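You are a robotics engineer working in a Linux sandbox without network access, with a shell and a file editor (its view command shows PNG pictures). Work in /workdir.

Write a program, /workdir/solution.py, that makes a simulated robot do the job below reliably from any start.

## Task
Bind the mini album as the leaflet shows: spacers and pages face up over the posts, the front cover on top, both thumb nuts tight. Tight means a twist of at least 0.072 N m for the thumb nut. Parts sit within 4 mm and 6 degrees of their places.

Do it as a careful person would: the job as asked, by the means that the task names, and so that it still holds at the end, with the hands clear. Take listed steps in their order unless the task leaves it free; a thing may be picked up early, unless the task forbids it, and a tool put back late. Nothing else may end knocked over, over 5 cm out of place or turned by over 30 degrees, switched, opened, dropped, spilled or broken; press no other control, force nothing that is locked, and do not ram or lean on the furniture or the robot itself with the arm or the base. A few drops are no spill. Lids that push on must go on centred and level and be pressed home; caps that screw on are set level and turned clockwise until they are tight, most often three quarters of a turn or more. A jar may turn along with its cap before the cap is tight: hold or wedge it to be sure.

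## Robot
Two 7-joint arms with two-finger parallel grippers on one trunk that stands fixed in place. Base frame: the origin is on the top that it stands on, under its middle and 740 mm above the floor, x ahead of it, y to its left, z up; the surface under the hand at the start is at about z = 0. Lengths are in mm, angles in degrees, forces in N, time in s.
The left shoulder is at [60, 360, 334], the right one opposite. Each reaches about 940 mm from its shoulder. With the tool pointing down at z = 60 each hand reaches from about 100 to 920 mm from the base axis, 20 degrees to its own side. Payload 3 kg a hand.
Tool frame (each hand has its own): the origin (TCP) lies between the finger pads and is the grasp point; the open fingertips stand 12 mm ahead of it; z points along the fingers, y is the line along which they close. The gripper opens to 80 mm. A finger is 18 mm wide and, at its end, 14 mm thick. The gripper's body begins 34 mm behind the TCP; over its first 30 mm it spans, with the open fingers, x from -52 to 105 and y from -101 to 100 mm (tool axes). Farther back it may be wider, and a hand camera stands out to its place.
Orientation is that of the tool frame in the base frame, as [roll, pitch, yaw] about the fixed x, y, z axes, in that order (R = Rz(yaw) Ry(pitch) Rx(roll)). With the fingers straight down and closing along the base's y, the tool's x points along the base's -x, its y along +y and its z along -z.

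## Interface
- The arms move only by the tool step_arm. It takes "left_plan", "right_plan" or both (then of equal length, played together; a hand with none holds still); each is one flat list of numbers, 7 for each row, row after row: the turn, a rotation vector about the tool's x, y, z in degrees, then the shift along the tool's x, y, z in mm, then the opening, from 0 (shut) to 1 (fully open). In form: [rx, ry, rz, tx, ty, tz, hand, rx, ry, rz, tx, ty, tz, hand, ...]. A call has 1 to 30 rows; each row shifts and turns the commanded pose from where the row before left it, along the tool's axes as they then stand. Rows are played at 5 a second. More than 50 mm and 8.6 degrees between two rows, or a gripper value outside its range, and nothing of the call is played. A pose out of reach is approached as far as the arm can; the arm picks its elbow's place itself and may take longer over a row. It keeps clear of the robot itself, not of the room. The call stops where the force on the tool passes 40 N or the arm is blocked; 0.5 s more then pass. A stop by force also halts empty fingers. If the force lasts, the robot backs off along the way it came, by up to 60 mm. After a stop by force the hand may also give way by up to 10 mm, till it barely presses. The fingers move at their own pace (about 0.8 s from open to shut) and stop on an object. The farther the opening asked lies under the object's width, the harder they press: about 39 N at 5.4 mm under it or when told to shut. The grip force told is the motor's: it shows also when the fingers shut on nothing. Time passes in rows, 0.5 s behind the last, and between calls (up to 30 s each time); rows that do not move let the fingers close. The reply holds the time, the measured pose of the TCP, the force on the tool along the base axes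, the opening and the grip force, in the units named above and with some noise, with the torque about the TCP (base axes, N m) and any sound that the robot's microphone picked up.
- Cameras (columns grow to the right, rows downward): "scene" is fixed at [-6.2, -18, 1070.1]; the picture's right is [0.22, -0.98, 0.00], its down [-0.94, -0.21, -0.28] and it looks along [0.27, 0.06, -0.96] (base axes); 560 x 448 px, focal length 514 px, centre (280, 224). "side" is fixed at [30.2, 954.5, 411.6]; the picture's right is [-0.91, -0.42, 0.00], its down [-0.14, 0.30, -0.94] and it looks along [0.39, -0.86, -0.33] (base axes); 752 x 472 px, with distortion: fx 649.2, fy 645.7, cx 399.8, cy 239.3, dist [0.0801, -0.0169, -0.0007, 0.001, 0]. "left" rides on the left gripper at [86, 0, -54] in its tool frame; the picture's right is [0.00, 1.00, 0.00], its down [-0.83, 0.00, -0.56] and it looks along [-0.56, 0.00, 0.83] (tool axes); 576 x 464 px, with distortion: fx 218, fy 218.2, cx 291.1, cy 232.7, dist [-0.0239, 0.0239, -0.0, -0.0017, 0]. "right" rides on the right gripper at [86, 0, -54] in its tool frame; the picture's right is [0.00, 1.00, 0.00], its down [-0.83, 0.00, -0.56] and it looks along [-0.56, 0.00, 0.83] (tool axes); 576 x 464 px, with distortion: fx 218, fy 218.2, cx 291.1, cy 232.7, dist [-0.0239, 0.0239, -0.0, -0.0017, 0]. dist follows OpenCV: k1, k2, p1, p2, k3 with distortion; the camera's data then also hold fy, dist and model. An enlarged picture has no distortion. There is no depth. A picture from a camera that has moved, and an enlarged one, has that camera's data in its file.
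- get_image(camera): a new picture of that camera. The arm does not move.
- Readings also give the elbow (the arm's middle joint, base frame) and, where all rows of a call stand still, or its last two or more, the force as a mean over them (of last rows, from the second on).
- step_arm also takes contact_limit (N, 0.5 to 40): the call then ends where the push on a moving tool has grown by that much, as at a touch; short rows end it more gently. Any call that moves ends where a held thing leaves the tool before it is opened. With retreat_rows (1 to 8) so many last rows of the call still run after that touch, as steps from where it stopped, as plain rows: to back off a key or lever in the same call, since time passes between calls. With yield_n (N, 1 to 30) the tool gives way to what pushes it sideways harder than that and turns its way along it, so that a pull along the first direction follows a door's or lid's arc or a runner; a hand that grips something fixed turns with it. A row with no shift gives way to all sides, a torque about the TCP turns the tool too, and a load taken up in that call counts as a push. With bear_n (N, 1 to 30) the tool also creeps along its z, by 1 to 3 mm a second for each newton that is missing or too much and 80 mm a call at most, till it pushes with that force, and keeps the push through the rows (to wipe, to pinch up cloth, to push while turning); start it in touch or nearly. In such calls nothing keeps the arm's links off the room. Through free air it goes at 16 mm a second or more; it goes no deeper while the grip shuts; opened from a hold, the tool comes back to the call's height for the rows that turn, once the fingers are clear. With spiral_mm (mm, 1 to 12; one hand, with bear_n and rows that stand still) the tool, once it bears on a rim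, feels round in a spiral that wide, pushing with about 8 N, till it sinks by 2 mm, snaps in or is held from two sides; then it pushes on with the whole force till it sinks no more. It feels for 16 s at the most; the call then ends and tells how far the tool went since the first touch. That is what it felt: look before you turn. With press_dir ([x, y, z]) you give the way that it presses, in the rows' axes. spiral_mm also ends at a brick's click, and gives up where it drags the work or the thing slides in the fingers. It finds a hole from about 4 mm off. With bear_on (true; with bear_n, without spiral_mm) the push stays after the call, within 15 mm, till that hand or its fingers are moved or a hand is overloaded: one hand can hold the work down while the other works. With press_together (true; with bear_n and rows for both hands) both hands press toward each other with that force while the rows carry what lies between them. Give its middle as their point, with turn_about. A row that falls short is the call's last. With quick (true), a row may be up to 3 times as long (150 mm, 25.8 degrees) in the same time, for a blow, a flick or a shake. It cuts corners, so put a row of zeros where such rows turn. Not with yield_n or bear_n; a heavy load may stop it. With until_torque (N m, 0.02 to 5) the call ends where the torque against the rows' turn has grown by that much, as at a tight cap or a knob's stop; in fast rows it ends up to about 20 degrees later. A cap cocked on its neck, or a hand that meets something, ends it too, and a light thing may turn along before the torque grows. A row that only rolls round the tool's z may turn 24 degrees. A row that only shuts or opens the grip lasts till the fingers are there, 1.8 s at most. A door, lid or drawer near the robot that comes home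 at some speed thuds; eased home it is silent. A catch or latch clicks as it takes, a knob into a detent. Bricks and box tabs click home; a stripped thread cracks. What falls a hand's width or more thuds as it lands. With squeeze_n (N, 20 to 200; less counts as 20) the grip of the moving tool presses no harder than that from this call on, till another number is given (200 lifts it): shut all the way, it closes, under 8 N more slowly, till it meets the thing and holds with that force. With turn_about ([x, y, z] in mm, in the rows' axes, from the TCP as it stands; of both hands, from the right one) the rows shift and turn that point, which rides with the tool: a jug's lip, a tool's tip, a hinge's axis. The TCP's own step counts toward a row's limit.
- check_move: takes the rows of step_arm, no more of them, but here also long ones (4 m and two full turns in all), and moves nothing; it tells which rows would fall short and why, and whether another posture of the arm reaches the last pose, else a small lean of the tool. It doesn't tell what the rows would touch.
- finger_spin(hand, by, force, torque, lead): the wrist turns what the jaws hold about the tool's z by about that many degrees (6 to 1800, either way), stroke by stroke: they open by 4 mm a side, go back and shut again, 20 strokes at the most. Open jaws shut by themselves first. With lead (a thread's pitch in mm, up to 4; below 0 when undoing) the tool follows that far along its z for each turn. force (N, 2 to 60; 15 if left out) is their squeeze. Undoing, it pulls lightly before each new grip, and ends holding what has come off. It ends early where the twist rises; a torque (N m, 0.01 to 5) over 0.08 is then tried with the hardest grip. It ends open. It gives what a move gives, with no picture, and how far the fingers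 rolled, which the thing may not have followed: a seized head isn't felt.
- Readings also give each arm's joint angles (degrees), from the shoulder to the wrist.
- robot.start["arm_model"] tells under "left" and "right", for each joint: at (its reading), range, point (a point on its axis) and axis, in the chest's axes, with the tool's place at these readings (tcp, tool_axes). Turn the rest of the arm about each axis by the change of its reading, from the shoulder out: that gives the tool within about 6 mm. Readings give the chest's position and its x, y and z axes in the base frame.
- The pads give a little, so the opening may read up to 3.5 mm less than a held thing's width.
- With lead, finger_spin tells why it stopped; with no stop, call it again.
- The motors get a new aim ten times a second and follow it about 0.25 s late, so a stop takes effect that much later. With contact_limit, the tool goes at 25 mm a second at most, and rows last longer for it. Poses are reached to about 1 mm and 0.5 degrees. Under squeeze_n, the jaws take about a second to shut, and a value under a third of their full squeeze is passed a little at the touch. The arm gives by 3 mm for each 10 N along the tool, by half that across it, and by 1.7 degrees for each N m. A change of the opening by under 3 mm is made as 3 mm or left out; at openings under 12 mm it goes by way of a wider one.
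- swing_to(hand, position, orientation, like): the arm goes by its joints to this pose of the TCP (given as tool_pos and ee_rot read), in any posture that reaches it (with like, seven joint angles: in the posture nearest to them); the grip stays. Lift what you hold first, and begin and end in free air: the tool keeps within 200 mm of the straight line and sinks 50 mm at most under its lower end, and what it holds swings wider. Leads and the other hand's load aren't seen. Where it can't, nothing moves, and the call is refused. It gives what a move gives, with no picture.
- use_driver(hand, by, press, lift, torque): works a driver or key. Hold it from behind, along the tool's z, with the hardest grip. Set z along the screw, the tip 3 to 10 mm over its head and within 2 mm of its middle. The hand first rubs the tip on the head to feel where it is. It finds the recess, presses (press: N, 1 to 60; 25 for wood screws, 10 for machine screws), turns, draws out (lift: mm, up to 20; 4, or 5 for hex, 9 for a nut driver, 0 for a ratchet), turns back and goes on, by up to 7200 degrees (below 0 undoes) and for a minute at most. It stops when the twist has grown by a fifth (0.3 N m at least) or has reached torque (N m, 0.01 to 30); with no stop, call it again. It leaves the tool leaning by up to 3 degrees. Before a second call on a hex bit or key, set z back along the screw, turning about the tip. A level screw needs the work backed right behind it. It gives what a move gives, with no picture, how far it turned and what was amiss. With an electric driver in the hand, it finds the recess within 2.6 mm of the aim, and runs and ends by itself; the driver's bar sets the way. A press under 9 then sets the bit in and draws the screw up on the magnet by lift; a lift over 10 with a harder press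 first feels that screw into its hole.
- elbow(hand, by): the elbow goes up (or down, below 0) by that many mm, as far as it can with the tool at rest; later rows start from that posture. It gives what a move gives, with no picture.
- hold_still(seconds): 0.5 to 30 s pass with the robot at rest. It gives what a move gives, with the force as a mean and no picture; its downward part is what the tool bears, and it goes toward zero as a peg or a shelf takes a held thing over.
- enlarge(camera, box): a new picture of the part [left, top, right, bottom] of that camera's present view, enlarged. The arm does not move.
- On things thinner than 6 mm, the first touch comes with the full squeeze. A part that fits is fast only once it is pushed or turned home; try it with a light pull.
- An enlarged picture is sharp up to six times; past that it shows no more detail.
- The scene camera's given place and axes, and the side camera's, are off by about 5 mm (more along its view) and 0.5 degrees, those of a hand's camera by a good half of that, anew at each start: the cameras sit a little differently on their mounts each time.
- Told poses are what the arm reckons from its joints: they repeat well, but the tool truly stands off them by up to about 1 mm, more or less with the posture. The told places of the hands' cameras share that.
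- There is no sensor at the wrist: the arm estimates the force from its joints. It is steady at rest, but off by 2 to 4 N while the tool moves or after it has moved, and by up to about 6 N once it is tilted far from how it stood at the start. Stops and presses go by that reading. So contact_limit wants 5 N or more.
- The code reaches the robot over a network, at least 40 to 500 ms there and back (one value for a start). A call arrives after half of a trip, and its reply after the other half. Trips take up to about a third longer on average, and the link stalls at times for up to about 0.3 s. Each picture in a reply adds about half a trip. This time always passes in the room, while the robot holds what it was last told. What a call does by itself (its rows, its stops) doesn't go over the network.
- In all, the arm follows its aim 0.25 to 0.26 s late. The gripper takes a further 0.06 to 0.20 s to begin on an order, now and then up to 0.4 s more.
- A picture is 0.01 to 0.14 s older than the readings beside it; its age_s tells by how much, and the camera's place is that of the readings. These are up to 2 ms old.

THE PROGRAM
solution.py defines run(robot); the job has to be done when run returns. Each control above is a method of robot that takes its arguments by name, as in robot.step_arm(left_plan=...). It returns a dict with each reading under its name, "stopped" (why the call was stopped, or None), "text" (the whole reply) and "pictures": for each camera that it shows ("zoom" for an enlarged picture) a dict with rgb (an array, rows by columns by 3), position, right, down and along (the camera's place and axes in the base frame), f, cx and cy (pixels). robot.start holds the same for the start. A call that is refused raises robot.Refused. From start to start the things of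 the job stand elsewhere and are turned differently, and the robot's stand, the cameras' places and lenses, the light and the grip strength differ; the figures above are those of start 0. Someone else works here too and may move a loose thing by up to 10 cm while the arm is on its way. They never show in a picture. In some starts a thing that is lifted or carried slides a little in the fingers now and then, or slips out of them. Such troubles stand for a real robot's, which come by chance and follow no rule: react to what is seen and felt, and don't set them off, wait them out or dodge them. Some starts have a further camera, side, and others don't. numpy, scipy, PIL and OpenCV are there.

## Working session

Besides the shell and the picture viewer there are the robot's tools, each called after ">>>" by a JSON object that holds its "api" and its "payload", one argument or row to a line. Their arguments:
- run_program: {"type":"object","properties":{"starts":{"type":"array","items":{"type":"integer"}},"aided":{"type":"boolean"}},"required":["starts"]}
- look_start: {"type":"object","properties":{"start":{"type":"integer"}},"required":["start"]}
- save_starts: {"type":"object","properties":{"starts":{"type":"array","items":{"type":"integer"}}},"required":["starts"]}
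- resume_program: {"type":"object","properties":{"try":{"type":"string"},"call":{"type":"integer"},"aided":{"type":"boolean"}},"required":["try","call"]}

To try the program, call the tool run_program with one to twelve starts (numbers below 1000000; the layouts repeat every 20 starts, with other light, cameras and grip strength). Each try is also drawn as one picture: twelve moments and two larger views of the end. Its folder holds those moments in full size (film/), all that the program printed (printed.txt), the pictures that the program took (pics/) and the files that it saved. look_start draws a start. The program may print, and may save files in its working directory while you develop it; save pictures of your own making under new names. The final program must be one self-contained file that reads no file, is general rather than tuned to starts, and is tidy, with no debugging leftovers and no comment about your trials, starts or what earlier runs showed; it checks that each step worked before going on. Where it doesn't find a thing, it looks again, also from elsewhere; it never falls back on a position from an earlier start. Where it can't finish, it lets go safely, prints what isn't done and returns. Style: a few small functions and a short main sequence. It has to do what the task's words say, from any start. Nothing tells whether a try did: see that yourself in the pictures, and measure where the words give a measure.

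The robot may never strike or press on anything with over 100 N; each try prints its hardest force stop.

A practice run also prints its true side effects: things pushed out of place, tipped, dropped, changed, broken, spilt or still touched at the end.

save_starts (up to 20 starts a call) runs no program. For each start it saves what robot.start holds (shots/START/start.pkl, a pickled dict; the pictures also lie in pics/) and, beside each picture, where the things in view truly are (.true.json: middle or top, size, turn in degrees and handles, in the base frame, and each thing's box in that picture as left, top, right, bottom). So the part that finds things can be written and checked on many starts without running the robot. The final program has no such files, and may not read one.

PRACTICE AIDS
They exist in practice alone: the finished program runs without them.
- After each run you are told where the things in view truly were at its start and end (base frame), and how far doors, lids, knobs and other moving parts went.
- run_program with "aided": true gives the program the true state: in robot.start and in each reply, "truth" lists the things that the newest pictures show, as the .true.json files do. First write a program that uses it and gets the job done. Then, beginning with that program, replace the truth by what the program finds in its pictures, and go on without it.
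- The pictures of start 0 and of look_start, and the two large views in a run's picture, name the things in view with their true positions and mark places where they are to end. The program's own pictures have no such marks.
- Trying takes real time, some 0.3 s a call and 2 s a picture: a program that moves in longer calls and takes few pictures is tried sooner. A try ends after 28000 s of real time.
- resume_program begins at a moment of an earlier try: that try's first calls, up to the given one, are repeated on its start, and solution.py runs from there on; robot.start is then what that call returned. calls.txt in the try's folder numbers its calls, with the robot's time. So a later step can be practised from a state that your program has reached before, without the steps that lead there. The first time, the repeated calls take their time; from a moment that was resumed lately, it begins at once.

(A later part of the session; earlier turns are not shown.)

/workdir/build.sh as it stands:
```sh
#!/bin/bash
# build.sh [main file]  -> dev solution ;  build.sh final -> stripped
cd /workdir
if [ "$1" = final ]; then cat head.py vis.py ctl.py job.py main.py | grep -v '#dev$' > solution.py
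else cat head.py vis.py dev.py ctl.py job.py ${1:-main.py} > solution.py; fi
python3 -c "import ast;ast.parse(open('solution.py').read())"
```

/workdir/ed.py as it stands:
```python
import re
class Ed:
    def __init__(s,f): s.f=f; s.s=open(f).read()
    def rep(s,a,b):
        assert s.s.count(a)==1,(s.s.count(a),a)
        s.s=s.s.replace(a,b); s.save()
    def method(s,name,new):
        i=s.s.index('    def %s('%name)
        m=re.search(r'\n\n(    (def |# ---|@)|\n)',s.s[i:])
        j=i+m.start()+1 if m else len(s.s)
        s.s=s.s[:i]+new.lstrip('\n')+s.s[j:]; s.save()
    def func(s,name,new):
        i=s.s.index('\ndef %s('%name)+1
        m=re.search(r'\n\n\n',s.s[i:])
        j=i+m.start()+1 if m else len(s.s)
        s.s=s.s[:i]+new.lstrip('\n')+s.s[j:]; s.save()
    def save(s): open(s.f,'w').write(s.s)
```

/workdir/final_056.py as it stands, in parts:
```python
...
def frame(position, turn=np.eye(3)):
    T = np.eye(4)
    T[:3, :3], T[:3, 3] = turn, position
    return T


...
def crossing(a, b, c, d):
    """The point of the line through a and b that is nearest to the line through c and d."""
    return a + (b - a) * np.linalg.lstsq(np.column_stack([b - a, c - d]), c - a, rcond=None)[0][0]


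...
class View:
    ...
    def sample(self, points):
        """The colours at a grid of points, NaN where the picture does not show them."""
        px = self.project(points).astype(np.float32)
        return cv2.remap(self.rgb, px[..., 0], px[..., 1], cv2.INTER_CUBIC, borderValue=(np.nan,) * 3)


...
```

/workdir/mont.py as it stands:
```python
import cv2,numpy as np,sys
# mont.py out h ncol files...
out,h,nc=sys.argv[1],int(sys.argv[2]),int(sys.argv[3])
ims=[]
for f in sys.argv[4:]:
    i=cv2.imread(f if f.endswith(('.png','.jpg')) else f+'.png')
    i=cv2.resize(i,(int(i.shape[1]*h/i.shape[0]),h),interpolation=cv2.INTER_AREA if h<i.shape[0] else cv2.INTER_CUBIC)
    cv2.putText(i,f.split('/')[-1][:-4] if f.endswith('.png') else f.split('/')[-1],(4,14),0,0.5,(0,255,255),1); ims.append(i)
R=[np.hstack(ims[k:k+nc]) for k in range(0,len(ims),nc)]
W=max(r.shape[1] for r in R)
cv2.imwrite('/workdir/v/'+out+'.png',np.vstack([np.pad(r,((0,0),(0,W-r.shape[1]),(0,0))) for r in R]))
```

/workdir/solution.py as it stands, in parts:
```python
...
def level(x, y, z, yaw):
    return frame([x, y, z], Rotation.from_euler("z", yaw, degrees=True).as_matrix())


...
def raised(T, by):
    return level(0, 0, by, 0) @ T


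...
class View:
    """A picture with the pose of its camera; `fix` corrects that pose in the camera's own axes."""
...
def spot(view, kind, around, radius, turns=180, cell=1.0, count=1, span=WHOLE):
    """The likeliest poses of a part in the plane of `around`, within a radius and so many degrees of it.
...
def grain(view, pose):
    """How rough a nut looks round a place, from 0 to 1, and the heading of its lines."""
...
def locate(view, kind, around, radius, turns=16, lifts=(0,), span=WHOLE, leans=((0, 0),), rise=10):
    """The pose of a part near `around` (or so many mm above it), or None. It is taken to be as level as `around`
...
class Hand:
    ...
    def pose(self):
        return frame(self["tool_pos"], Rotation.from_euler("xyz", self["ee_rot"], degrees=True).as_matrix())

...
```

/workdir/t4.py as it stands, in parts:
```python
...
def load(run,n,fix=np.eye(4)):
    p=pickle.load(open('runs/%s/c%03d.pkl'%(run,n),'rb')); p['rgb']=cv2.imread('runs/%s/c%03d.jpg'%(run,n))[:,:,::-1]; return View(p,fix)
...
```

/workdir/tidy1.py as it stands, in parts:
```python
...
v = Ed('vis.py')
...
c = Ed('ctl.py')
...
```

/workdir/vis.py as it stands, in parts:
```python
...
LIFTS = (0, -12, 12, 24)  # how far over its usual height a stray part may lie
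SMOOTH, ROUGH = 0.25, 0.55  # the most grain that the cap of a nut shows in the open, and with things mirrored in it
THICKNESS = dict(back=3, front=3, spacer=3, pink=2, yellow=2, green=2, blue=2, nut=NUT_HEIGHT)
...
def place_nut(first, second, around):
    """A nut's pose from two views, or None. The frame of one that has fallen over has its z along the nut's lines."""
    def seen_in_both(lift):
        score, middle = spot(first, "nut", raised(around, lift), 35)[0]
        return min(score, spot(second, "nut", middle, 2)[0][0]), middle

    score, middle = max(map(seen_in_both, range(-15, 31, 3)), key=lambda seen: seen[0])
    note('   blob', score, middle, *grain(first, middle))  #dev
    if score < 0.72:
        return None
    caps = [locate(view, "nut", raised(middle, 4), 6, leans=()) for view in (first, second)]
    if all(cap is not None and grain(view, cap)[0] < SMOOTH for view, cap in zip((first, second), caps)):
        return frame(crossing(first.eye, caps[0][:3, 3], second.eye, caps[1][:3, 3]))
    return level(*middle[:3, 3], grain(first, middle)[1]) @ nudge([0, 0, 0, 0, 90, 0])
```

View /workdir/runs/056_start39015/film.png

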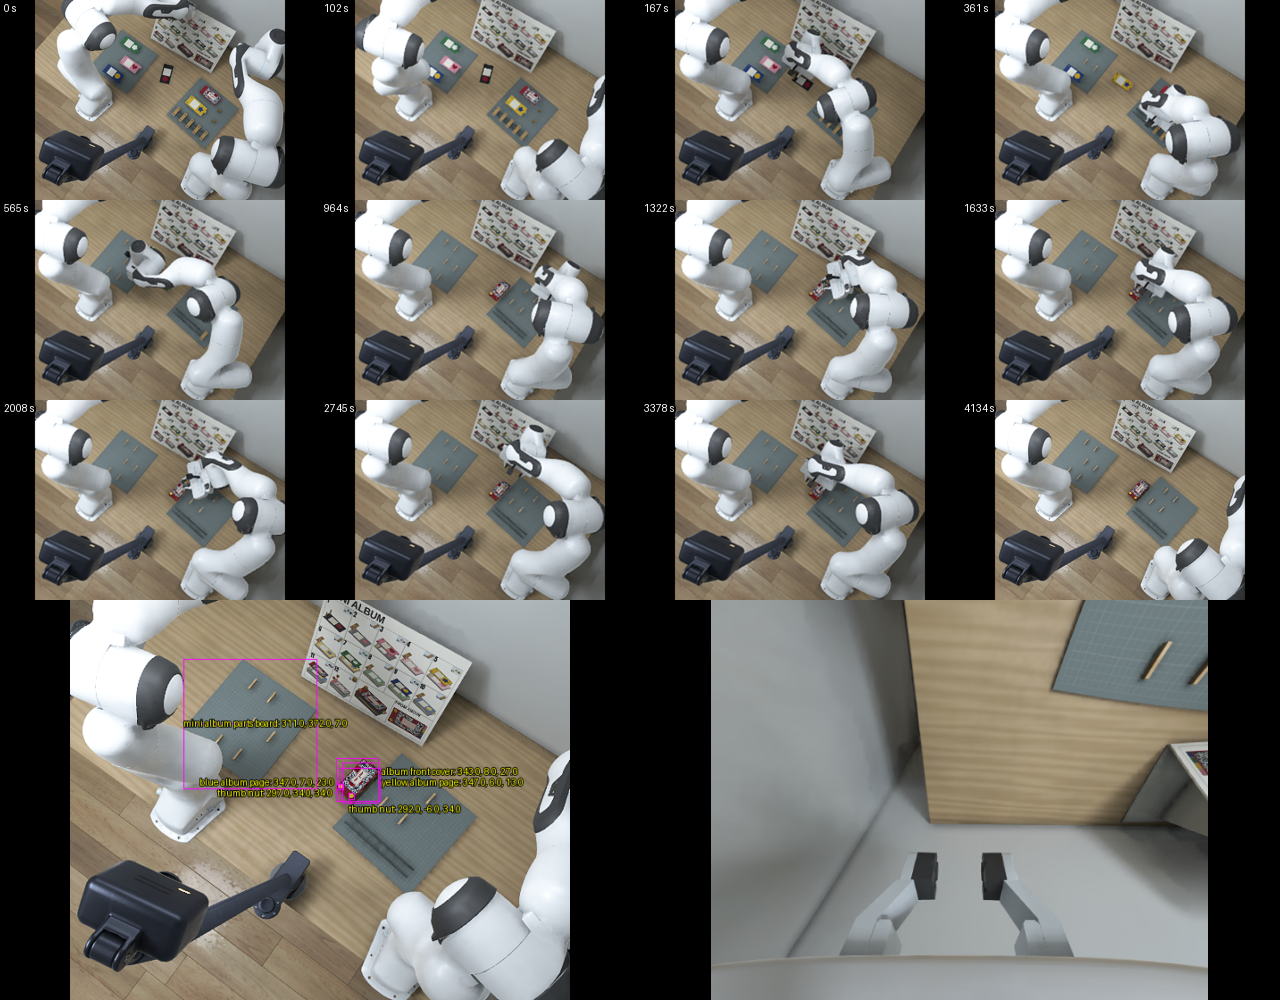

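```bash
cd /workdir && python3 - <<'E'
import glob,os,re
calls=[l.split() for l in open('runs/056_start39015/calls.txt')]
z=[(int(c[0]),c[1]) for c in calls if c[3]=='enlarge']
print([ (a,b) for a,b in z if 850<float(b)<1600])
print([(c[0],c[1],c[3]) for c in calls if c[3] in('finger_spin',)])
print(sorted(os.listdir('runs/056_start39015/pics'))[-10:])
E
cat runs/056_start39015/printed.txt; cat dev.py
```

```text
[(356, '919.9'), (365, '945.4'), (369, '952.1'), (371, '955.7'), (373, '958.4'), (375, '960.7'), (379, '966.0'), (388, '982.2'), (390, '985.0'), (392, '987.7'), (394, '990.0'), (411, '1036.5'), (414, '1041.1'), (416, '1043.3'), (420, '1049.7'), (422, '1051.9'), (436, '1085.2'), (439, '1089.7'), (441, '1092.0'), (445, '1098.4'), (447, '1100.6'), (461, '1133.4'), (464, '1137.9'), (466, '1140.1'), (470, '1146.3'), (472, '1148.5'), (486, '1180.7'), (489, '1185.2'), (491, '1187.4'), (495, '1193.8'), (497, '1196.1'), (511, '1229.3'), (514, '1233.9'), (516, '1236.2'), (520, '1242.5'), (522, '1244.8'), (536, '1277.9'), (539, '1282.5'), (541, '1284.7'), (545, '1291.1'), (547, '1293.4'), (562, '1326.8'), (565, '1331.4'), (567, '1333.6'), (571, '1340.0'), (573, '1342.3'), (587, '1375.2'), (590, '1379.7'), (592, '1381.9'), (596, '1388.6'), (598, '1390.8'), (614, '1425.5'), (616, '1428.5'), (619, '1433.0'), (621, '1435.2'), (625, '1441.8'), (627, '1444.0'), (641, '1477.7'), (644, '1482.2'), (646, '1484.5'), (650, '1491.0'), (652, '1493.2'), (666, '1526.0'), (669, '1530.5'), (671, '1532.7'), (675, '1539.2'), (677, '1541.4'), (691, '1574.4'), (694, '1578.9'), (696, '1581.2'), (700, '1587.9'), (702, '1590.1')]
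[('345', '831.0', 'finger_spin'), ('353', '915.9', 'finger_spin'), ('360', '938.4', 'finger_spin'), ('1923', '3992.5', 'finger_spin'), ('1930', '4078.4', 'finger_spin'), ('1936', '4099.9', 'finger_spin'), ('1942', '4121.6', 'finger_spin')]
['979_zoom.json', '979_zoom.png', '982_zoom.json', '982_zoom.png', '984_zoom.json', '984_zoom.png', '988_zoom.json', '988_zoom.png', '990_zoom.json', '990_zoom.png']
Trying again: the left hand was stopped: stopped in row 4 (left hand): the held thing left the tool; the commanded pose is now the measured one.
Trying again: the nut part is not where it was.
Trying again: the right hand was stopped: stopped in row 6 (right hand): the held thing left the tool; the commanded pose is now the measured one.
Trying again: the nut does not stay upright.
Trying again: the nut does not stay upright.
Trying again: the nut does not stay upright.
Trying again: the nut does not stay upright.
Trying again: the nut does not stay upright.
Trying again: the nut does not stay upright.
The album is bound.
import pickle as _p, time as _t  #dev
_LOG = []  #dev
def note(*a):  #dev
    def f(x):  #dev
        if isinstance(x, np.ndarray) and x.shape == (4, 4): return '[%.1f %.1f %.1f y%.1f t%.1f]' % (*x[:3, 3], yaw_of(x), tilt_of(x))  #dev
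        if isinstance(x, (float, np.floating)): return '%.2f' % x  #dev
        if isinstance(x, np.ndarray): return str(np.round(x, 2).tolist())  #dev
        return str(x)  #dev
    if not _LOG: _LOG.append(open('log.txt', 'w'))  #dev
    print(*map(f, a), file=_LOG[0], flush=True)  #dev
def logcall(self, control, arguments, reply):  #dev
    self.n += 1  #dev
    h = 'left' if 'left_plan' in arguments or arguments.get('hand') == 'left' or arguments.get('camera') == 'left' else 'right'  #dev
    extra = [l for l in reply['text'].split('\n') if not l.startswith(('left_', 'right_', 'chest', 'time')) and 'joints allow' not in l and 'of its own' not in l]  #dev
    note('#%d' % self.n, control, h[0].upper(), {k: v for k, v in arguments.items() if k not in ('left_plan', 'right_plan', 'hand', 'camera', 'box', 'like', 'position', 'orientation')} or '', *([reply[h + k] for k in ('_tool_pos', '_force', '_width', '_finger_force')] + [reply[h + '_ft_torque'][2], [round(a) for a in reply[h + '_joint angles']]] if h + '_tool_pos' in reply and control not in ('enlarge', 'get_image', 'check_move') else []), *extra)  #dev
    if 'truth' in reply and reply['pictures']: self.truth = reply['truth']  #dev
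    for p in reply.get('pictures', {}).values(): cv2.imwrite('c%03d.jpg' % self.n, p['rgb'][:, :, ::-1], [1, 95]); _p.dump({k: v for k, v in p.items() if k != 'rgb'}, open('c%03d.pkl' % self.n, 'wb'))  #dev
def keep(job, label):  #dev
    d = {k: v for k, v in job.__dict__.items() if k not in ('link', 'left', 'right', 'hand', 'tried')}; d['handname'] = job.hand.name  #dev
    hands = [dict(aim=h.aim, opening=h.opening, fix=h.fix, mount=h.mount, lens={k: v for k, v in h.lens.picture.items() if k != 'rgb'}) for h in (job.left, job.right)]  #dev
    _p.dump((job.link.n, d, hands), open('state_%03d.pkl' % job.link.n, 'wb'))  #dev
    note('=====', label, 'call', job.link.n)  #dev
def restore(robot, blob):  #dev
    n, d, hands = _p.loads(bytes.fromhex(blob))  #dev
    job = Job.__new__(Job); job.rails = []; job.__dict__.update(d); job.link = Link(robot); job.link.n = n  #dev
    if 'left_tool_pos' not in robot.start: job.link.call('hold_still', seconds=0.5)  #dev
    job.link.state = dict(job.link.state, pictures={k: dict(h['lens'], rgb=np.zeros((464, 576, 3), np.uint8)) for k, h in zip(('left', 'right'), hands)})  #dev
    job.left, job.right = Hand(job.link, 'left'), Hand(job.link, 'right')  #dev
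    for h, s in zip((job.left, job.right), hands): h.aim, h.opening, h.fix, h.mount = s['aim'], s['opening'], s['fix'], s['mount']  #dev
    job.hand = job.right if d.get('handname') == 'right' else job.left; job.tried = Counter()  #dev
    return job  #dev
```

```bash
cd /workdir/runs/056_start39015/pics && ls | grep png | sort -n | tr '\n' ' ' | cut -c1-1500; python3 /workdir/mont.py a 250 5 $(for n in 365 369 371 373 375 379 388 390 392 394 411 414 416 420 422 436 439 441 445 447; do ls ${n}_zoom.png 2>/dev/null || ls $((n+1))_zoom.png; done)
```

```text
000_left.png 000_right.png 000_scene.png 000_side.png 009_zoom.png 016_zoom.png 022_zoom.png 024_zoom.png 027_zoom.png 034_zoom.png 036_zoom.png 039_zoom.png 043_zoom.png 060_zoom.png 068_zoom.png 070_zoom.png 078_zoom.png 084_zoom.png 094_zoom.png 096_zoom.png 109_zoom.png 116_zoom.png 122_zoom.png 124_zoom.png 132_zoom.png 141_zoom.png 147_zoom.png 150_zoom.png 158_zoom.png 165_zoom.png 175_zoom.png 177_zoom.png 185_zoom.png 191_zoom.png 198_zoom.png 200_zoom.png 207_zoom.png 212_zoom.png 220_zoom.png 222_zoom.png 231_zoom.png 240_zoom.png 247_zoom.png 258_zoom.png 262_zoom.png 266_zoom.png 273_zoom.png 282_zoom.png 284_zoom.png 293_zoom.png 298_zoom.png 305_zoom.png 307_zoom.png 318_zoom.png 325_zoom.png 331_zoom.png 333_zoom.png 339_zoom.png 344_zoom.png 346_zoom.png 361_zoom.png 368_zoom.png 374_zoom.png 380_zoom.png 382_zoom.png 391_zoom.png 399_zoom.png 408_zoom.png 412_zoom.png 414_zoom.png 416_zoom.png 418_zoom.png 423_zoom.png 432_zoom.png 434_zoom.png 436_zoom.png 438_zoom.png 456_zoom.png 459_zoom.png 461_zoom.png 465_zoom.png 467_zoom.png 482_zoom.png 485_zoom.png 487_zoom.png 491_zoom.png 493_zoom.png 508_zoom.png 511_zoom.png 513_zoom.png 517_zoom.png 519_zoom.png 533_zoom.png 536_zoom.png 538_zoom.png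 543_zoom.png 545_zoom.png 559_zoom.png 562_zoom.png 564_zoom.png 568_zoom.png 570_zoom.png 585_zoom.png 588_zoom.png 590_zoom.png 594_zoom.png 596_zoom.png 612_zoom.png 615_zoom.png 617_zoom.png 621_zoom.png 623_zoom.png 637_zoom.png 640_zoom.png 642_zoom.png 646ls: cannot access '366_zoom.png': No such file or directory
ls: cannot access '370_zoom.png': No such file or directory
ls: cannot access '372_zoom.png': No such file or directory
ls: cannot access '376_zoom.png': No such file or directory
ls: cannot access '389_zoom.png': No such file or directory
ls: cannot access '393_zoom.png': No such file or directory
ls: cannot access '395_zoom.png': No such file or directory
ls: cannot access '421_zoom.png': No such file or directory
ls: cannot access '440_zoom.png': No such file or directory
ls: cannot access '442_zoom.png': No such file or directory
ls: cannot access '446_zoom.png': No such file or directory
ls: cannot access '448_zoom.png': No such file or directory
```

View /workdir/v/a.png

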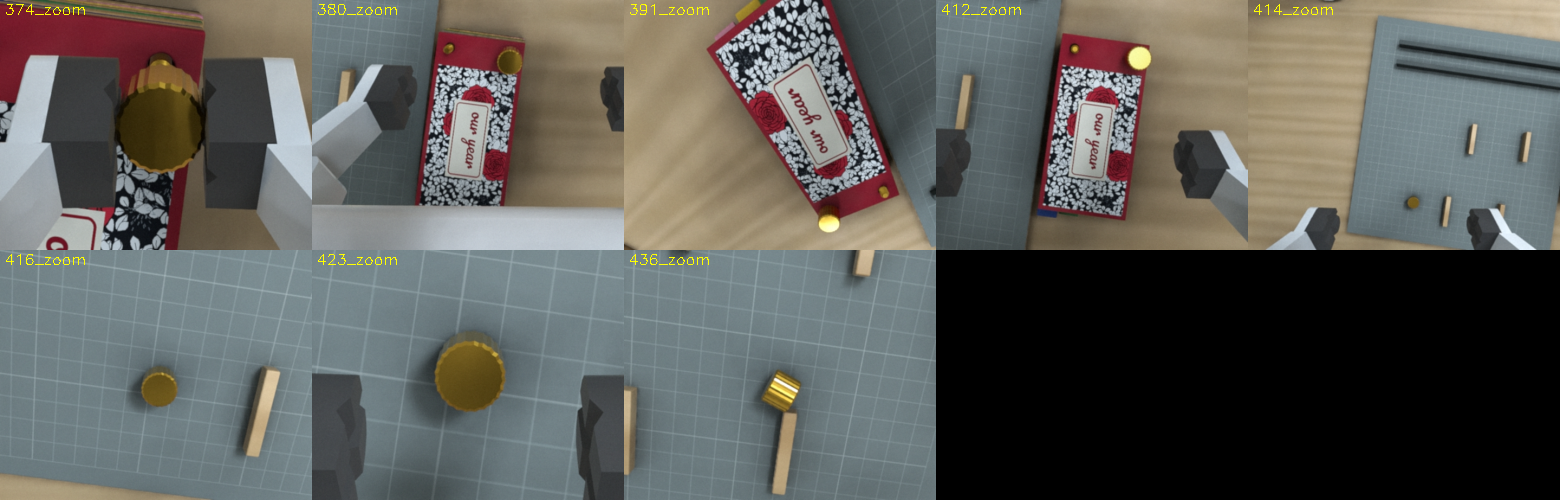

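```bash
cd /workdir/runs/056_start39015/pics && python3 /workdir/mont.py a 240 5 $(ls | grep zoom.png | sort -n | awk -F_ '$1>=432' | head -25)
```

```text
(no output)
```

View /workdir/v/a.png

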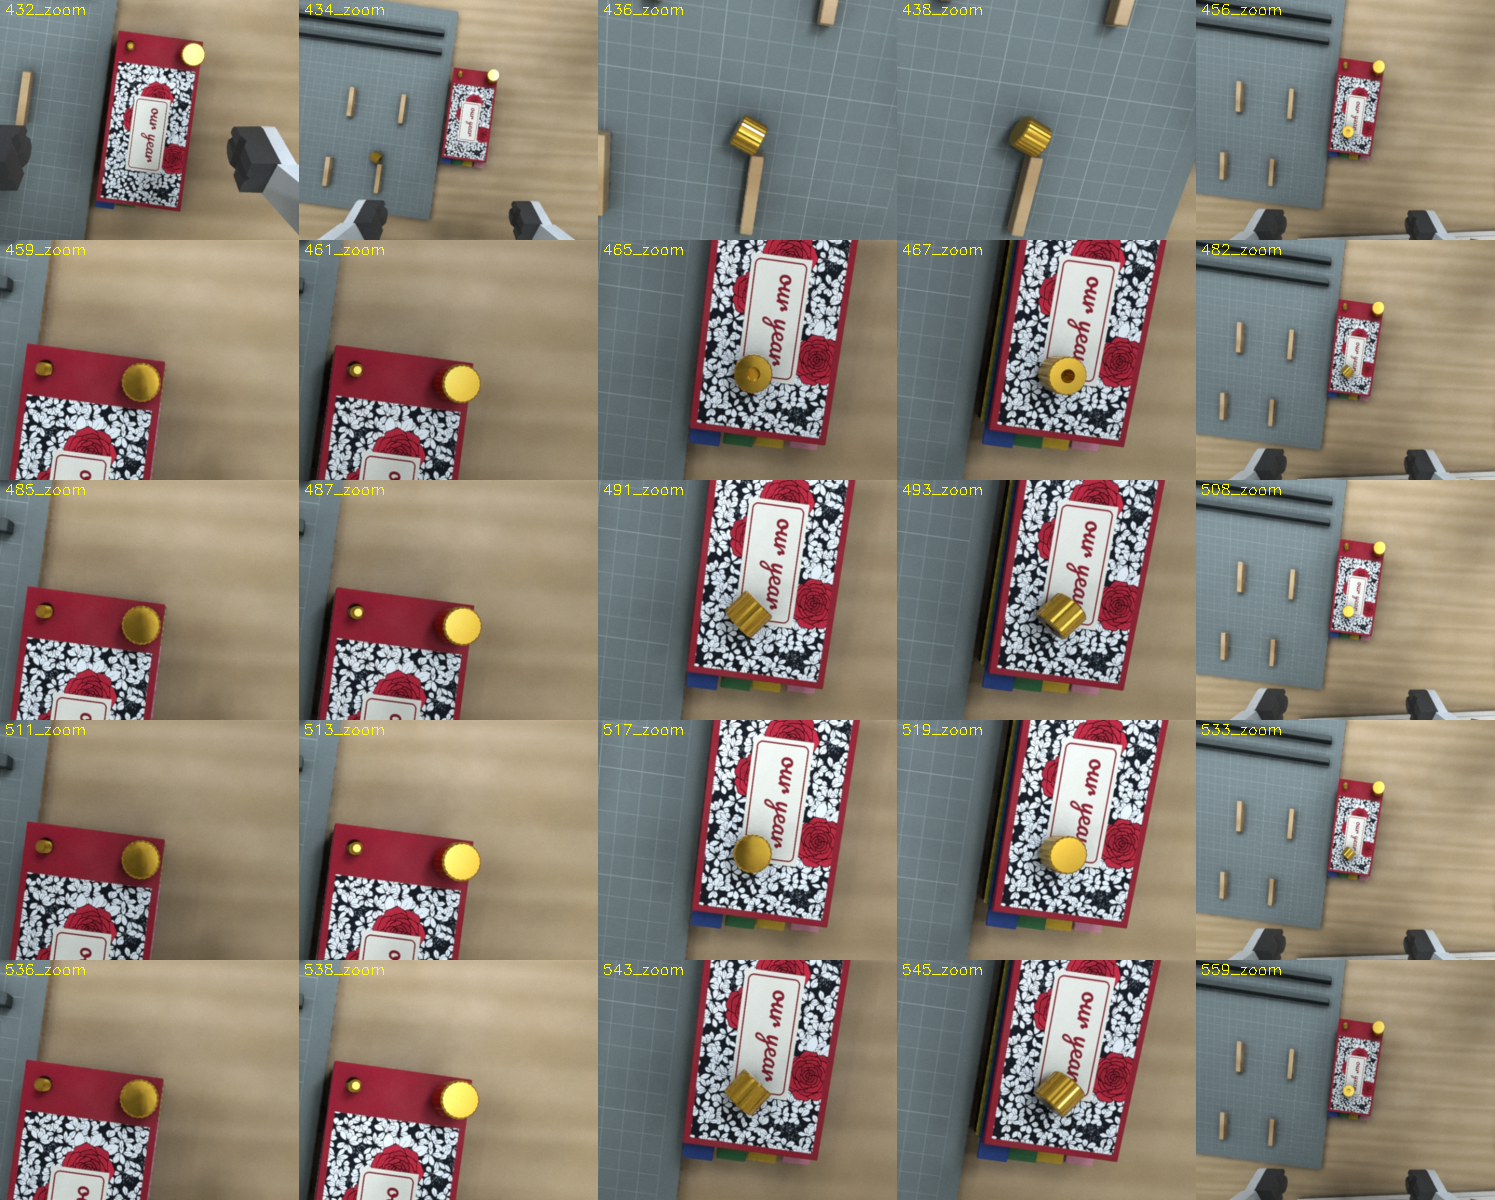

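```bash
cd /workdir && ls *.py | tr '\n' ' '; cat runs/056_start39015/pics/517_zoom.json; cat > tnut2.py <<'E'
import sys,json,glob,cv2,numpy as np,importlib.util
spec=importlib.util.spec_from_file_location('S',sys.argv[1]); S=importlib.util.module_from_spec(spec); spec.loader.exec_module(S)
D='runs/056_start39015/pics/'
def pic(n):
    j=json.load(open(D+'%d_zoom.json'%n)); j['rgb']=cv2.imread(D+'%d_zoom.png'%n)[:,:,::-1]; return j
def centre(v,z):
    p=v.picture
    d=v.pose[:3,:3]@np.array([(v.rgb.shape[1]/2-p['cx'])/p['f'],(v.rgb.shape[0]/2-p['cy'])/p['f'],1])
    return v.eye+d*(z-v.eye[2])/d[2]
for a,b in ((465,467),(491,493),(517,519),(543,545),(568,570),(594,596),(621,623)):
    A,B=S.View(pic(a)),S.View(pic(b))
    around=S.level(370,-5,30,0)
    def both(l):
        s,m=S.spot(A,'nut',S.raised(around,l),35)[0]
        return min(s,S.spot(B,'nut',m,2)[0][0]),m
    s,m=max(map(both,range(-15,31,3)),key=lambda s:s[0])
    caps=[S.locate(v,'nut',S.raised(m,4),6,leans=()) for v in (A,B)]
    print(a,round(s,2),m[:3,3].round(1),[None if c is None else (c[:3,3].round(1),round(S.grain(v,c)[0],2)) for v,c in zip((A,B),caps)])
E
python3 tnut2.py solution.py
```

```text
_res.py b1.py b10.py b11.py b12.py b13.py b14.py b15.py b16.py b2.py b3.py b4.py b5.py b6.py b7.py b8.py b9.py base.py col.py ctl.py dev.py disc.py e1.py e2.py e3.py e4.py ed.py final_056.py good_045.py good_047.py good_055.py head.py job.py main.py mkres.py mont.py ov.py solution.py summ.py t1.py t10.py t11.py t12.py t13.py t14.py t15.py t16.py t2.py t3.py t4.py t5.py t6.py t7.py t8.py t9.py t_turn.py tidy1.py tl.py tr.py vis.py vt.py {"position": [358.5, -7.5, 182.1], "right": [0.0019, 1.0, -0.0005], "down": [0.9939, -0.0018, 0.1103], "along": [0.1103, -0.0006, -0.9939], "f": 714.6, "cx": 299.3, "cy":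 275.5, "age_s": 0.016}465 0.81 [371.  -7.  45.] [(array([370.8,  -6.9,  48.1]), np.float32(0.37)), (array([371.8,  -7.7,  44.5]), np.float32(0.38))]
491 0.84 [371.  -8.  39.] [(array([370.3,  -8.4,  51.4]), np.float32(0.52)), (array([367.2, -10.1,  44.2]), np.float32(0.51))]
517 0.83 [371.  -9.  39.] [(array([370. ,  -8. ,  48.4]), np.float32(0.27)), (array([371.4,  -7.5,  41.8]), np.float32(0.02))]
543 0.85 [374.  -6.  36.] [(array([376.5,  -3.1,  37.8]), np.float32(0.42)), None]
568 0.82 [371.  -7.  39.] [(array([370. ,  -6.1,  46.1]), np.float32(0.41)), (array([371.3,  -6.4,  42.6]), np.float32(0.39))]
594 0.85 [375.  -6.  36.] [(array([373.8,  -6.9,  51.1]), np.float32(0.46)), (array([372.5,  -6.1,  38.8]), np.float32(0.49))]
621 0.84 [373.  -9.  39.] [(array([371.5,  -8.7,  51.6]), np.float32(0.27)), (array([373.3,  -8. ,  41.8]), np.float32(0.02))]
```

```bash
cd /workdir && grep -l 'grain' t*.py e*.py b*.py; for f in $(grep -l 'grain' t*.py); do echo "--- $f"; head -40 $f; done; grep -n 'note(' vis.py job.py | grep -i 'nut\|grain\|exam\|search'; grep -l -i 'fallen\|place_nut\|tip' runs/*/log.txt | wc -l
```

```text
t12.py
t14.py
t15.py
tidy1.py
tnut2.py
e1.py
e4.py
--- t12.py
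exec(open('tl.py').read())
import re
for f in sorted(glob.glob('runs/03[12]_start*/log.txt')):
    run=f.split('/')[1]; lines=open(f).read().split('\n'); w=80; out=[]
    for i,l in enumerate(lines):
        m=re.match(r'#(\d+) enlarge R',l)
        if m: n=int(m[1])
        m=re.match(r'   locate nut \S+ (?:colour \S+ )?agree (\S+) \[(\S+) (\S+) (\S+) y(\S+)',l)
        if m:
            T=level(*map(float,m.groups()[1:])); g=grain(L(run,n,0),level(*T[:3,3],0)); out.append('%d:z%.0f a%s g%.2f/%d'%(n,T[2,3],m[1],*g))
    print(run,' | '.join(out))
--- t14.py
exec(open('tl.py').read())
import re
fix=S('032_start3')[1]; run='034_start3'
def LL(n,w=80):
    v=load(run,n,fix['fix']); T=v.told@np.linalg.inv(fix['mount'])
    for b in gripper_blocks(w/2): v.hide(apply(T,b))
    return v
lines=open('runs/%s/log.txt'%run).read().split('\n')
pairs=[];cand=None;enl=[]
for l in lines:
    m=re.match(r'  candidate (\S+) \[(\S+) (\S+) (\S+)',l)
    if m: cand=[float(x) for x in m.groups()]; enl=[]
    m=re.match(r'#(\d+) enlarge R',l)
    if m and cand:
        enl.append(int(m.group(1)))
    if l.startswith('   locate nut') and len(enl)==2: pairs.append((cand,enl)); enl=[]
def note(*a): pass
def hole(view,top):
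    x,y=np.meshgrid(*[np.arange(-12,13)/2]*2); r=np.hypot(x,y)
    light=np.log(view.sample(apply(top,np.stack([x,y,0*x],-1))).mean(-1).clip(1))
    return np.median(light[(r>3.5)&(r<6)])-np.median(light[r<2])
for cand,(a,b) in pairs[:24]:
    first,second=LL(a),LL(b); around=level(*cand[1:],0)
    def both(lift):
        s,m=spot(first,'nut',raised(around,lift),30)[0]
        s2=spot(second,'nut',m,2)[0][0]
        return (s*s2)**.5,s,s2,m
    r=max(map(both,range(-15,31,3)),key=lambda s:s[0]); m=r[3]
    tops=[locate(v,'nut',raised(m,4),6,leans=()) for v in (first,second)]
    print(a,b,cand,np.round(r[:3],2),np.round(m[:3,3],1),[None if t is None else (np.round(t[:3,3],1).tolist(),round(grain(v,t)[0],2),round(hole(v,t),2)) for v,t in zip((first,second),tops)])
--- t15.py
exec(open('tl.py').read())
import re,os
def note(*a): pass
for run in sorted(glob.glob('runs/0[23]*')):
    if not glob.glob(run+'/state_*.pkl') or not os.path.exists(run+'/log.txt'): continue
    r=run[5:]; out=[]; n=None
    for l in open(run+'/log.txt'):
        m=re.match(r'#(\d+) enlarge R',l)
        if m: n=int(m.group(1))
        m=re.match(r'   locate nut .*agree (\S+) \[(\S+) (\S+) (\S+)',l)
        if m and n:
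            try: v=L(r,n,0)
            except Exception as e: continue
            out.append((n,round(float(grain(v,level(*[float(x) for x in m.groups()[1:]],0))[0]),2)))
    if out: print(r,out)
--- tidy1.py
from ed import Ed
v = Ed('vis.py')
v.func('page_patches', '''
def page_patches(body, ornament):
    return [(body, box(-39, -35, -26, 26)), (body, box(52, 56, -26, 26)),
            (body, box(-38, 56, 23.5, 27.5)), (body, box(-38, 56, -27.5, -23.5)),
            (body, lambda x, y: ring(ORNAMENT_X, 0, 18.5, 22)(x, y) & (abs(y) < 20)),
            ("white", box(-31, 9, -20, 20)), (ornament, ring(ORNAMENT_X, 0, -1, 8))]
''')
v.rep('''        return np.array(round_edge(0, 0, NUT_R, PRINT, -0.35, 60) + round_edge(0, 0, NUT_R + 0.2, FOOT, -NUT_HEIGHT, 30))
''', '''        cap, foot = round_edge(0, 0, NUT_R, PRINT, -0.35, 60), round_edge(0, 0, NUT_R + 0.2, FOOT, -NUT_HEIGHT, 30)
        return np.array(cap + foot)
''')
v.rep('''        cover = cv2.fillConvexPoly(np.zeros(self.rgb.shape[:2], np.uint8), cv2.convexHull(self.project(corners).astype(np.int32)), 1)
        self.rgb[cover > 0] = np.nan
''', '''        outline = cv2.convexHull(self.project(corners).astype(np.int32))
        self.rgb[cv2.fillConvexPoly(np.zeros(self.rgb.shape[:2], np.uint8), outline, 1) > 0] = np.nan
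''')
v.rep('''    sides = [np.log(view.sample(apply(spine, edges[:, :3] + shifts[:, None] + d * edges[:, 3:6])).clip(1)) for d in (-0.25, 0.25)]
    contrast = np.nan_to_num(np.sqrt(np.linalg.norm(sides[0] - sides[1], axis=-1)))
''', '''    inner, outer = (np.log(view.sample(apply(spine, edges[:, :3] + shifts[:, None] + d * edges[:, 3:6])).clip(1))
                    for d in (-0.25, 0.25))
    contrast = np.nan_to_num(np.sqrt(np.linalg.norm(inner - outer, axis=-1)))
''')
v.rep('''        log = np.log(view.sample(apply(around @ level(0, 0, 0, turn), np.stack([x, y, 0 * x], -1))).clip(1))
''', '''        turned = around @ level(0, 0, 0, turn)
        log = np.log(view.sample(apply(turned, np.stack([x, y, 0 * x], -1))).clip(1))
''')
v.rep('''        best = max(best, (step.max(), around @ level(0, 0, 0, turn) @ level(0, y[step.argmax(), 0], 0, 0)), key=lambda b: b[0])
''', '''        if step.max() > best[0]:
            best = step.max(), turned @ level(0, y[step.argmax(), 0], 0, 0)
''')
v.rep('''        return colour > likely if kind != "nut" else colour > (0.45 if agree > 0.85 else likely) and grain(view, pose)[0] < ROUGH
''', '''        if kind != "nut":
            return colour > likely
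        return colour > (0.45 if agree > 0.85 else likely) and grain(view, pose)[0] < ROUGH
''')
v.rep('''        score, guess = (1, around) if lift is None else spot(view, kind, raised(around, lift), radius, turns, span=span)[0]
''', '''        score, guess = 1, around
        if lift is not None:
--- tnut2.py
import sys,json,glob,cv2,numpy as np,importlib.util
spec=importlib.util.spec_from_file_location('S',sys.argv[1]); S=importlib.util.module_from_spec(spec); spec.loader.exec_module(S)
D='runs/056_start39015/pics/'
def pic(n):
    j=json.load(open(D+'%d_zoom.json'%n)); j['rgb']=cv2.imread(D+'%d_zoom.png'%n)[:,:,::-1]; return j
def centre(v,z):
    p=v.picture
    d=v.pose[:3,:3]@np.array([(v.rgb.shape[1]/2-p['cx'])/p['f'],(v.rgb.shape[0]/2-p['cy'])/p['f'],1])
    return v.eye+d*(z-v.eye[2])/d[2]
for a,b in ((465,467),(491,493),(517,519),(543,545),(568,570),(594,596),(621,623)):
    A,B=S.View(pic(a)),S.View(pic(b))
    around=S.level(370,-5,30,0)
    def both(l):
        s,m=S.spot(A,'nut',S.raised(around,l),35)[0]
        return min(s,S.spot(B,'nut',m,2)[0][0]),m
    s,m=max(map(both,range(-15,31,3)),key=lambda s:s[0])
    caps=[S.locate(v,'nut',S.raised(m,4),6,leans=()) for v in (A,B)]
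    print(a,round(s,2),m[:3,3].round(1),[None if c is None else (c[:3,3].round(1),round(S.grain(v,c)[0],2)) for v,c in zip((A,B),caps)])
vis.py:366:    note('   locate', kind, lift, 'colour', spot(view, kind, best[1], 2, 0, span=span)[0][0] if best[0] else -score, 'agree', *best, *(['grain', grain(view, best[1])[0]] if kind == 'nut' and best[0] else []))  #dev
vis.py:377:    note('   blob', score, middle, *grain(first, middle))  #dev
job.py:408:        note('  gauge', stand[2, 3] - nut[2, 3])  #dev
job.py:461:            note('  underside', lowest, 'nut')  #dev
0
```

```bash
cd /workdir && cat > pairs.py <<'E'
import json,glob,os,cv2,numpy as np,pickle
from multiprocessing import Pool
import final_056 as S
def pic(f):
    j=json.load(open(f)); j['rgb']=cv2.imread(f[:-5]+'.png')[:,:,::-1]; return j
def centre(v,dist=170):
    p=v.picture
    d=v.pose[:3,:3]@np.array([(v.rgb.shape[1]/2-p['cx'])/p['f'],(v.rgb.shape[0]/2-p['cy'])/p['f'],1])
    return v.eye+d*dist
def work(p):
    A,B=S.View(pic(p[0])),S.View(pic(p[1]))
    around=S.frame(S.crossing(A.eye,centre(A),B.eye,centre(B)))
    def both(l):
        s,m=S.spot(A,'nut',S.raised(around,l),35)[0]
        return min(s,S.spot(B,'nut',m,2)[0][0]),m
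    s,m=max(map(both,range(-15,31,3)),key=lambda s:s[0])
    caps=[S.locate(v,'nut',S.raised(m,4),6,leans=()) for v in (A,B)]
    crops=[]
    for v in (A,B):
        x,y=np.meshgrid(*[np.arange(-32,32)/2.4]*2)
        crops.append(np.nan_to_num(v.sample(m[:3,3]+np.stack([y,x,0*x],-1))).clip(0,255).astype(np.uint8))
    return dict(p=p,s=s,m=m,caps=caps,g=[None if c is None else float(S.grain(v,c)[0]) for v,c in zip((A,B),caps)],crop=np.hstack(crops))
if __name__=='__main__':
    P=[]
    for run in sorted(glob.glob('runs/*')):
        fs=sorted(glob.glob(run+'/pics/*_zoom.json'),key=lambda f:int(os.path.basename(f).split('_')[0]))
        J=[json.load(open(f)) for f in fs]
        for i in range(len(fs)-1):
            d=np.array(J[i+1]['position'])-J[i]['position']
            if abs(abs(d[1])-60)<3 and abs(d[0])<3 and abs(d[2])<3 and np.dot(J[i]['along'],J[i+1]['along'])>0.999: P.append((fs[i],fs[i+1]))
    print(len(P))
    with Pool(os.cpu_count()) as pool: R=pool.map(work,P)
    pickle.dump(R,open('pairs.pkl','wb'))
E
nproc; time OMP_NUM_THREADS=1 python3 pairs.py; cat > pairs2.py <<'E'
import pickle,cv2,numpy as np
R=[r for r in pickle.load(open('pairs.pkl','rb')) if r['s']>0.72]
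R=[r for r in R if None not in r['g']]
R.sort(key=lambda r:min(r['g']))
print(len(R))
T=[]
for i,r in enumerate(R):
    t=np.ascontiguousarray(np.pad(r['crop'][:,:,::-1],((14,0),(0,4),(0,0))))
    cv2.putText(t,'%d %.2f %.2f'%(i,*r['g']),(2,11),0,0.42,(0,255,255),1); T.append(t)
while len(T)%12: T.append(T[0]*0)
cv2.imwrite('v/a.png',np.vstack([np.hstack(T[k:k+12]) for k in range(0,len(T),12)]))
E
python3 pairs2.py
```

```text
2
171
162
real	1m32.435s
user	2m47.533s
sys	0m0.777s
```

View /workdir/v/a.png

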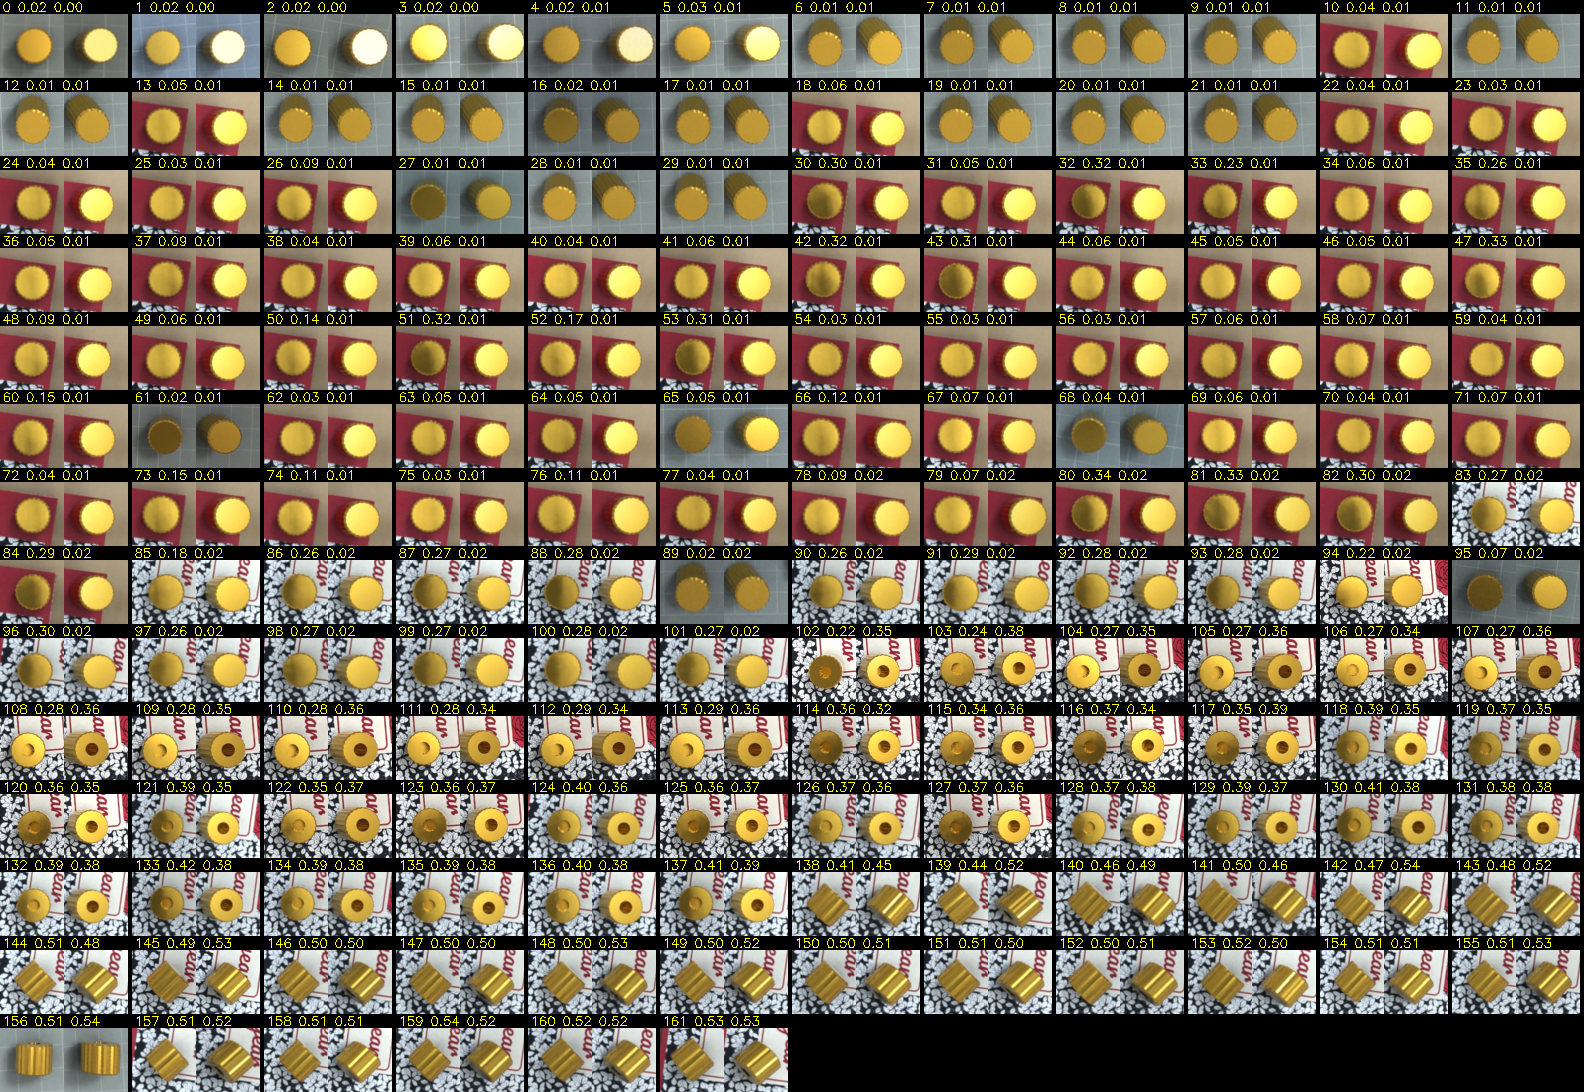

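```bash
cd /workdir && python3 - <<'E'
from ed import Ed
import re
s=open('vis.py').read()
a='''SMOOTH, ROUGH = 0.25, 0.55  # the most grain that the cap of a nut shows in the open, and with things mirrored in it'''
assert a in s
s=s.replace(a,'''SMOOTH, ROUGH = 0.12, 0.55  # the most grain that the cap of a nut shows in the open, and with things mirrored in it''')
a='''    if all(cap is not None and grain(view, cap)[0] < SMOOTH for view, cap in zip((first, second), caps)):
'''
assert a in s
s=s.replace(a,'''    if all(cap is not None for cap in caps) and min(grain(first, caps[0])[0], grain(second, caps[1])[0]) < SMOOTH:
''')
open('vis.py','w').write(s)
E
grep -n 'SMOOTH' *.py | grep -v '^good\|^final\|^tidy\|^e[0-9]\|solution'; python3 - <<'E'
import pickle,cv2,numpy as np
R=[r for r in pickle.load(open('/workdir/pairs.pkl','rb')) if r['s']<=0.72 or None in r['g']]
for r in R: print(r['p'][0],round(r['s'],2),r['g'])
cv2.imwrite('/workdir/v/a.png',cv2.resize(np.hstack([np.pad(r['crop'][:,:,::-1],((0,0),(0,4),(0,0))) for r in R]),None,fx=1.3,fy=1.3))
E
./build.sh
```

```text
vis.py:63:SMOOTH, ROUGH = 0.12, 0.55  # the most grain that the cap of a nut shows in the open, and with things mirrored in it
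vis.py:381:    if all(cap is not None for cap in caps) and min(grain(first, caps[0])[0], grain(second, caps[1])[0]) < SMOOTH:
runs/038_start3/pics/386_zoom.json 0.83 [None, None]
runs/038_start3/pics/427_zoom.json 0.81 [0.4666832685470581, None]
runs/056_start39015/pics/436_zoom.json 0.91 [None, None]
runs/056_start39015/pics/543_zoom.json 0.86 [0.4430958926677704, None]
runs/056_start39015/pics/646_zoom.json 0.85 [0.36143720149993896, None]
runs/056_start39015/pics/1064_zoom.json 0.81 [None, 0.4559808075428009]
runs/056_start39015/pics/1170_zoom.json 0.8 [0.45132026076316833, None]
runs/056_start39015/pics/1839_zoom.json 0.81 [0.4168985188007355, None]
runs/056_start39015/pics/1940_zoom.json 0.8 [0.5231488347053528, None]
```

View /workdir/v/a.png

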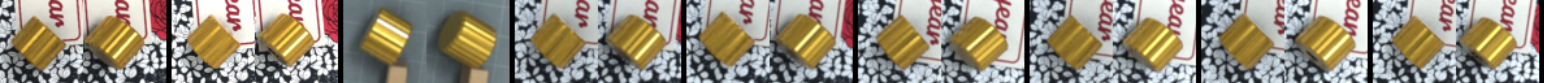

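>>> {"api": "run_program", "payload": {
  "starts": [39015],
  "aided": false
}}

```text
start 39015: the program ran to its end; ended at 1180 s after 412 calls; force stops 0; side effects: none; picture: runs/057_start39015/film.png
truly, at the start (base frame, mm): album back cover middle [389.0, 122.0, 18.0], turned -159.0 degrees; spacer strip middle [236.0, -51.0, 16.0], turned -97.0 degrees; pink album page middle [310.0, 323.0, 17.0], turned -91.0 degrees; spacer strip middle [229.0, -101.0, 16.0], turned -97.0 degrees; yellow album page middle [327.0, -127.0, 17.0], turned -97.0 degrees; spacer strip middle [223.0, -150.0, 16.0], turned -97.0 degrees; green album page middle [411.0, 396.0, 17.0], turned -91.0 degrees; spacer strip middle [216.0, -200.0, 16.0], turned -97.0 degrees; blue album page middle [211.0, 371.0, 17.0], turned -91.0 degrees; spacer strip middle [210.0, -249.0, 16.0], turned -97.0 degrees; album front cover middle [424.0, -156.0, 16.0], turned -97.0 degrees; thumb nut middle [311.0, -252.0, 12.0], turned 83.0 degrees; thumb nut middle [377.0, -247.0, 12.0], turned -148.0 degrees; mini album leaflet middle [626.0, 127.0, 133.0], turned -87.0 degrees; mini album parts board middle [321.0, -173.0, 7.0], turned -97.0 degrees; mini album parts board middle [311.0, 372.0, 7.0], turned -91.0 degrees
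truly, at the end (base frame, mm): album back cover middle [341.0, 3.0, 18.0], turned -9.0 degrees; spacer strip middle [293.0, 10.0, 4.0], turned -9.0 degrees; pink album page middle [346.0, 2.0, 8.0], turned -9.0 degrees; spacer strip middle [293.0, 11.0, 9.0], turned -9.0 degrees; yellow album page middle [345.0, 2.0, 13.0], turned -9.0 degrees; spacer strip middle [293.0, 11.0, 14.0], turned -9.0 degrees; green album page middle [345.0, 2.0, 18.0], turned -9.0 degrees; spacer strip middle [293.0, 10.0, 19.0], turned -9.0 degrees; blue album page middle [345.0, 2.0, 23.0], turned -9.0 degrees; spacer strip middle [293.0, 10.0, 24.0], turned -9.0 degrees; album front cover middle [341.0, 2.0, 27.0], turned -10.0 degrees; thumb nut middle [290.0, -9.0, 34.0], turned 57.0 degrees; thumb nut middle [296.0, 30.0, 34.0], turned -163.0 degrees; mini album parts board middle [311.0, 372.0, 7.0], turned -91.0 degrees
The album is bound.
```

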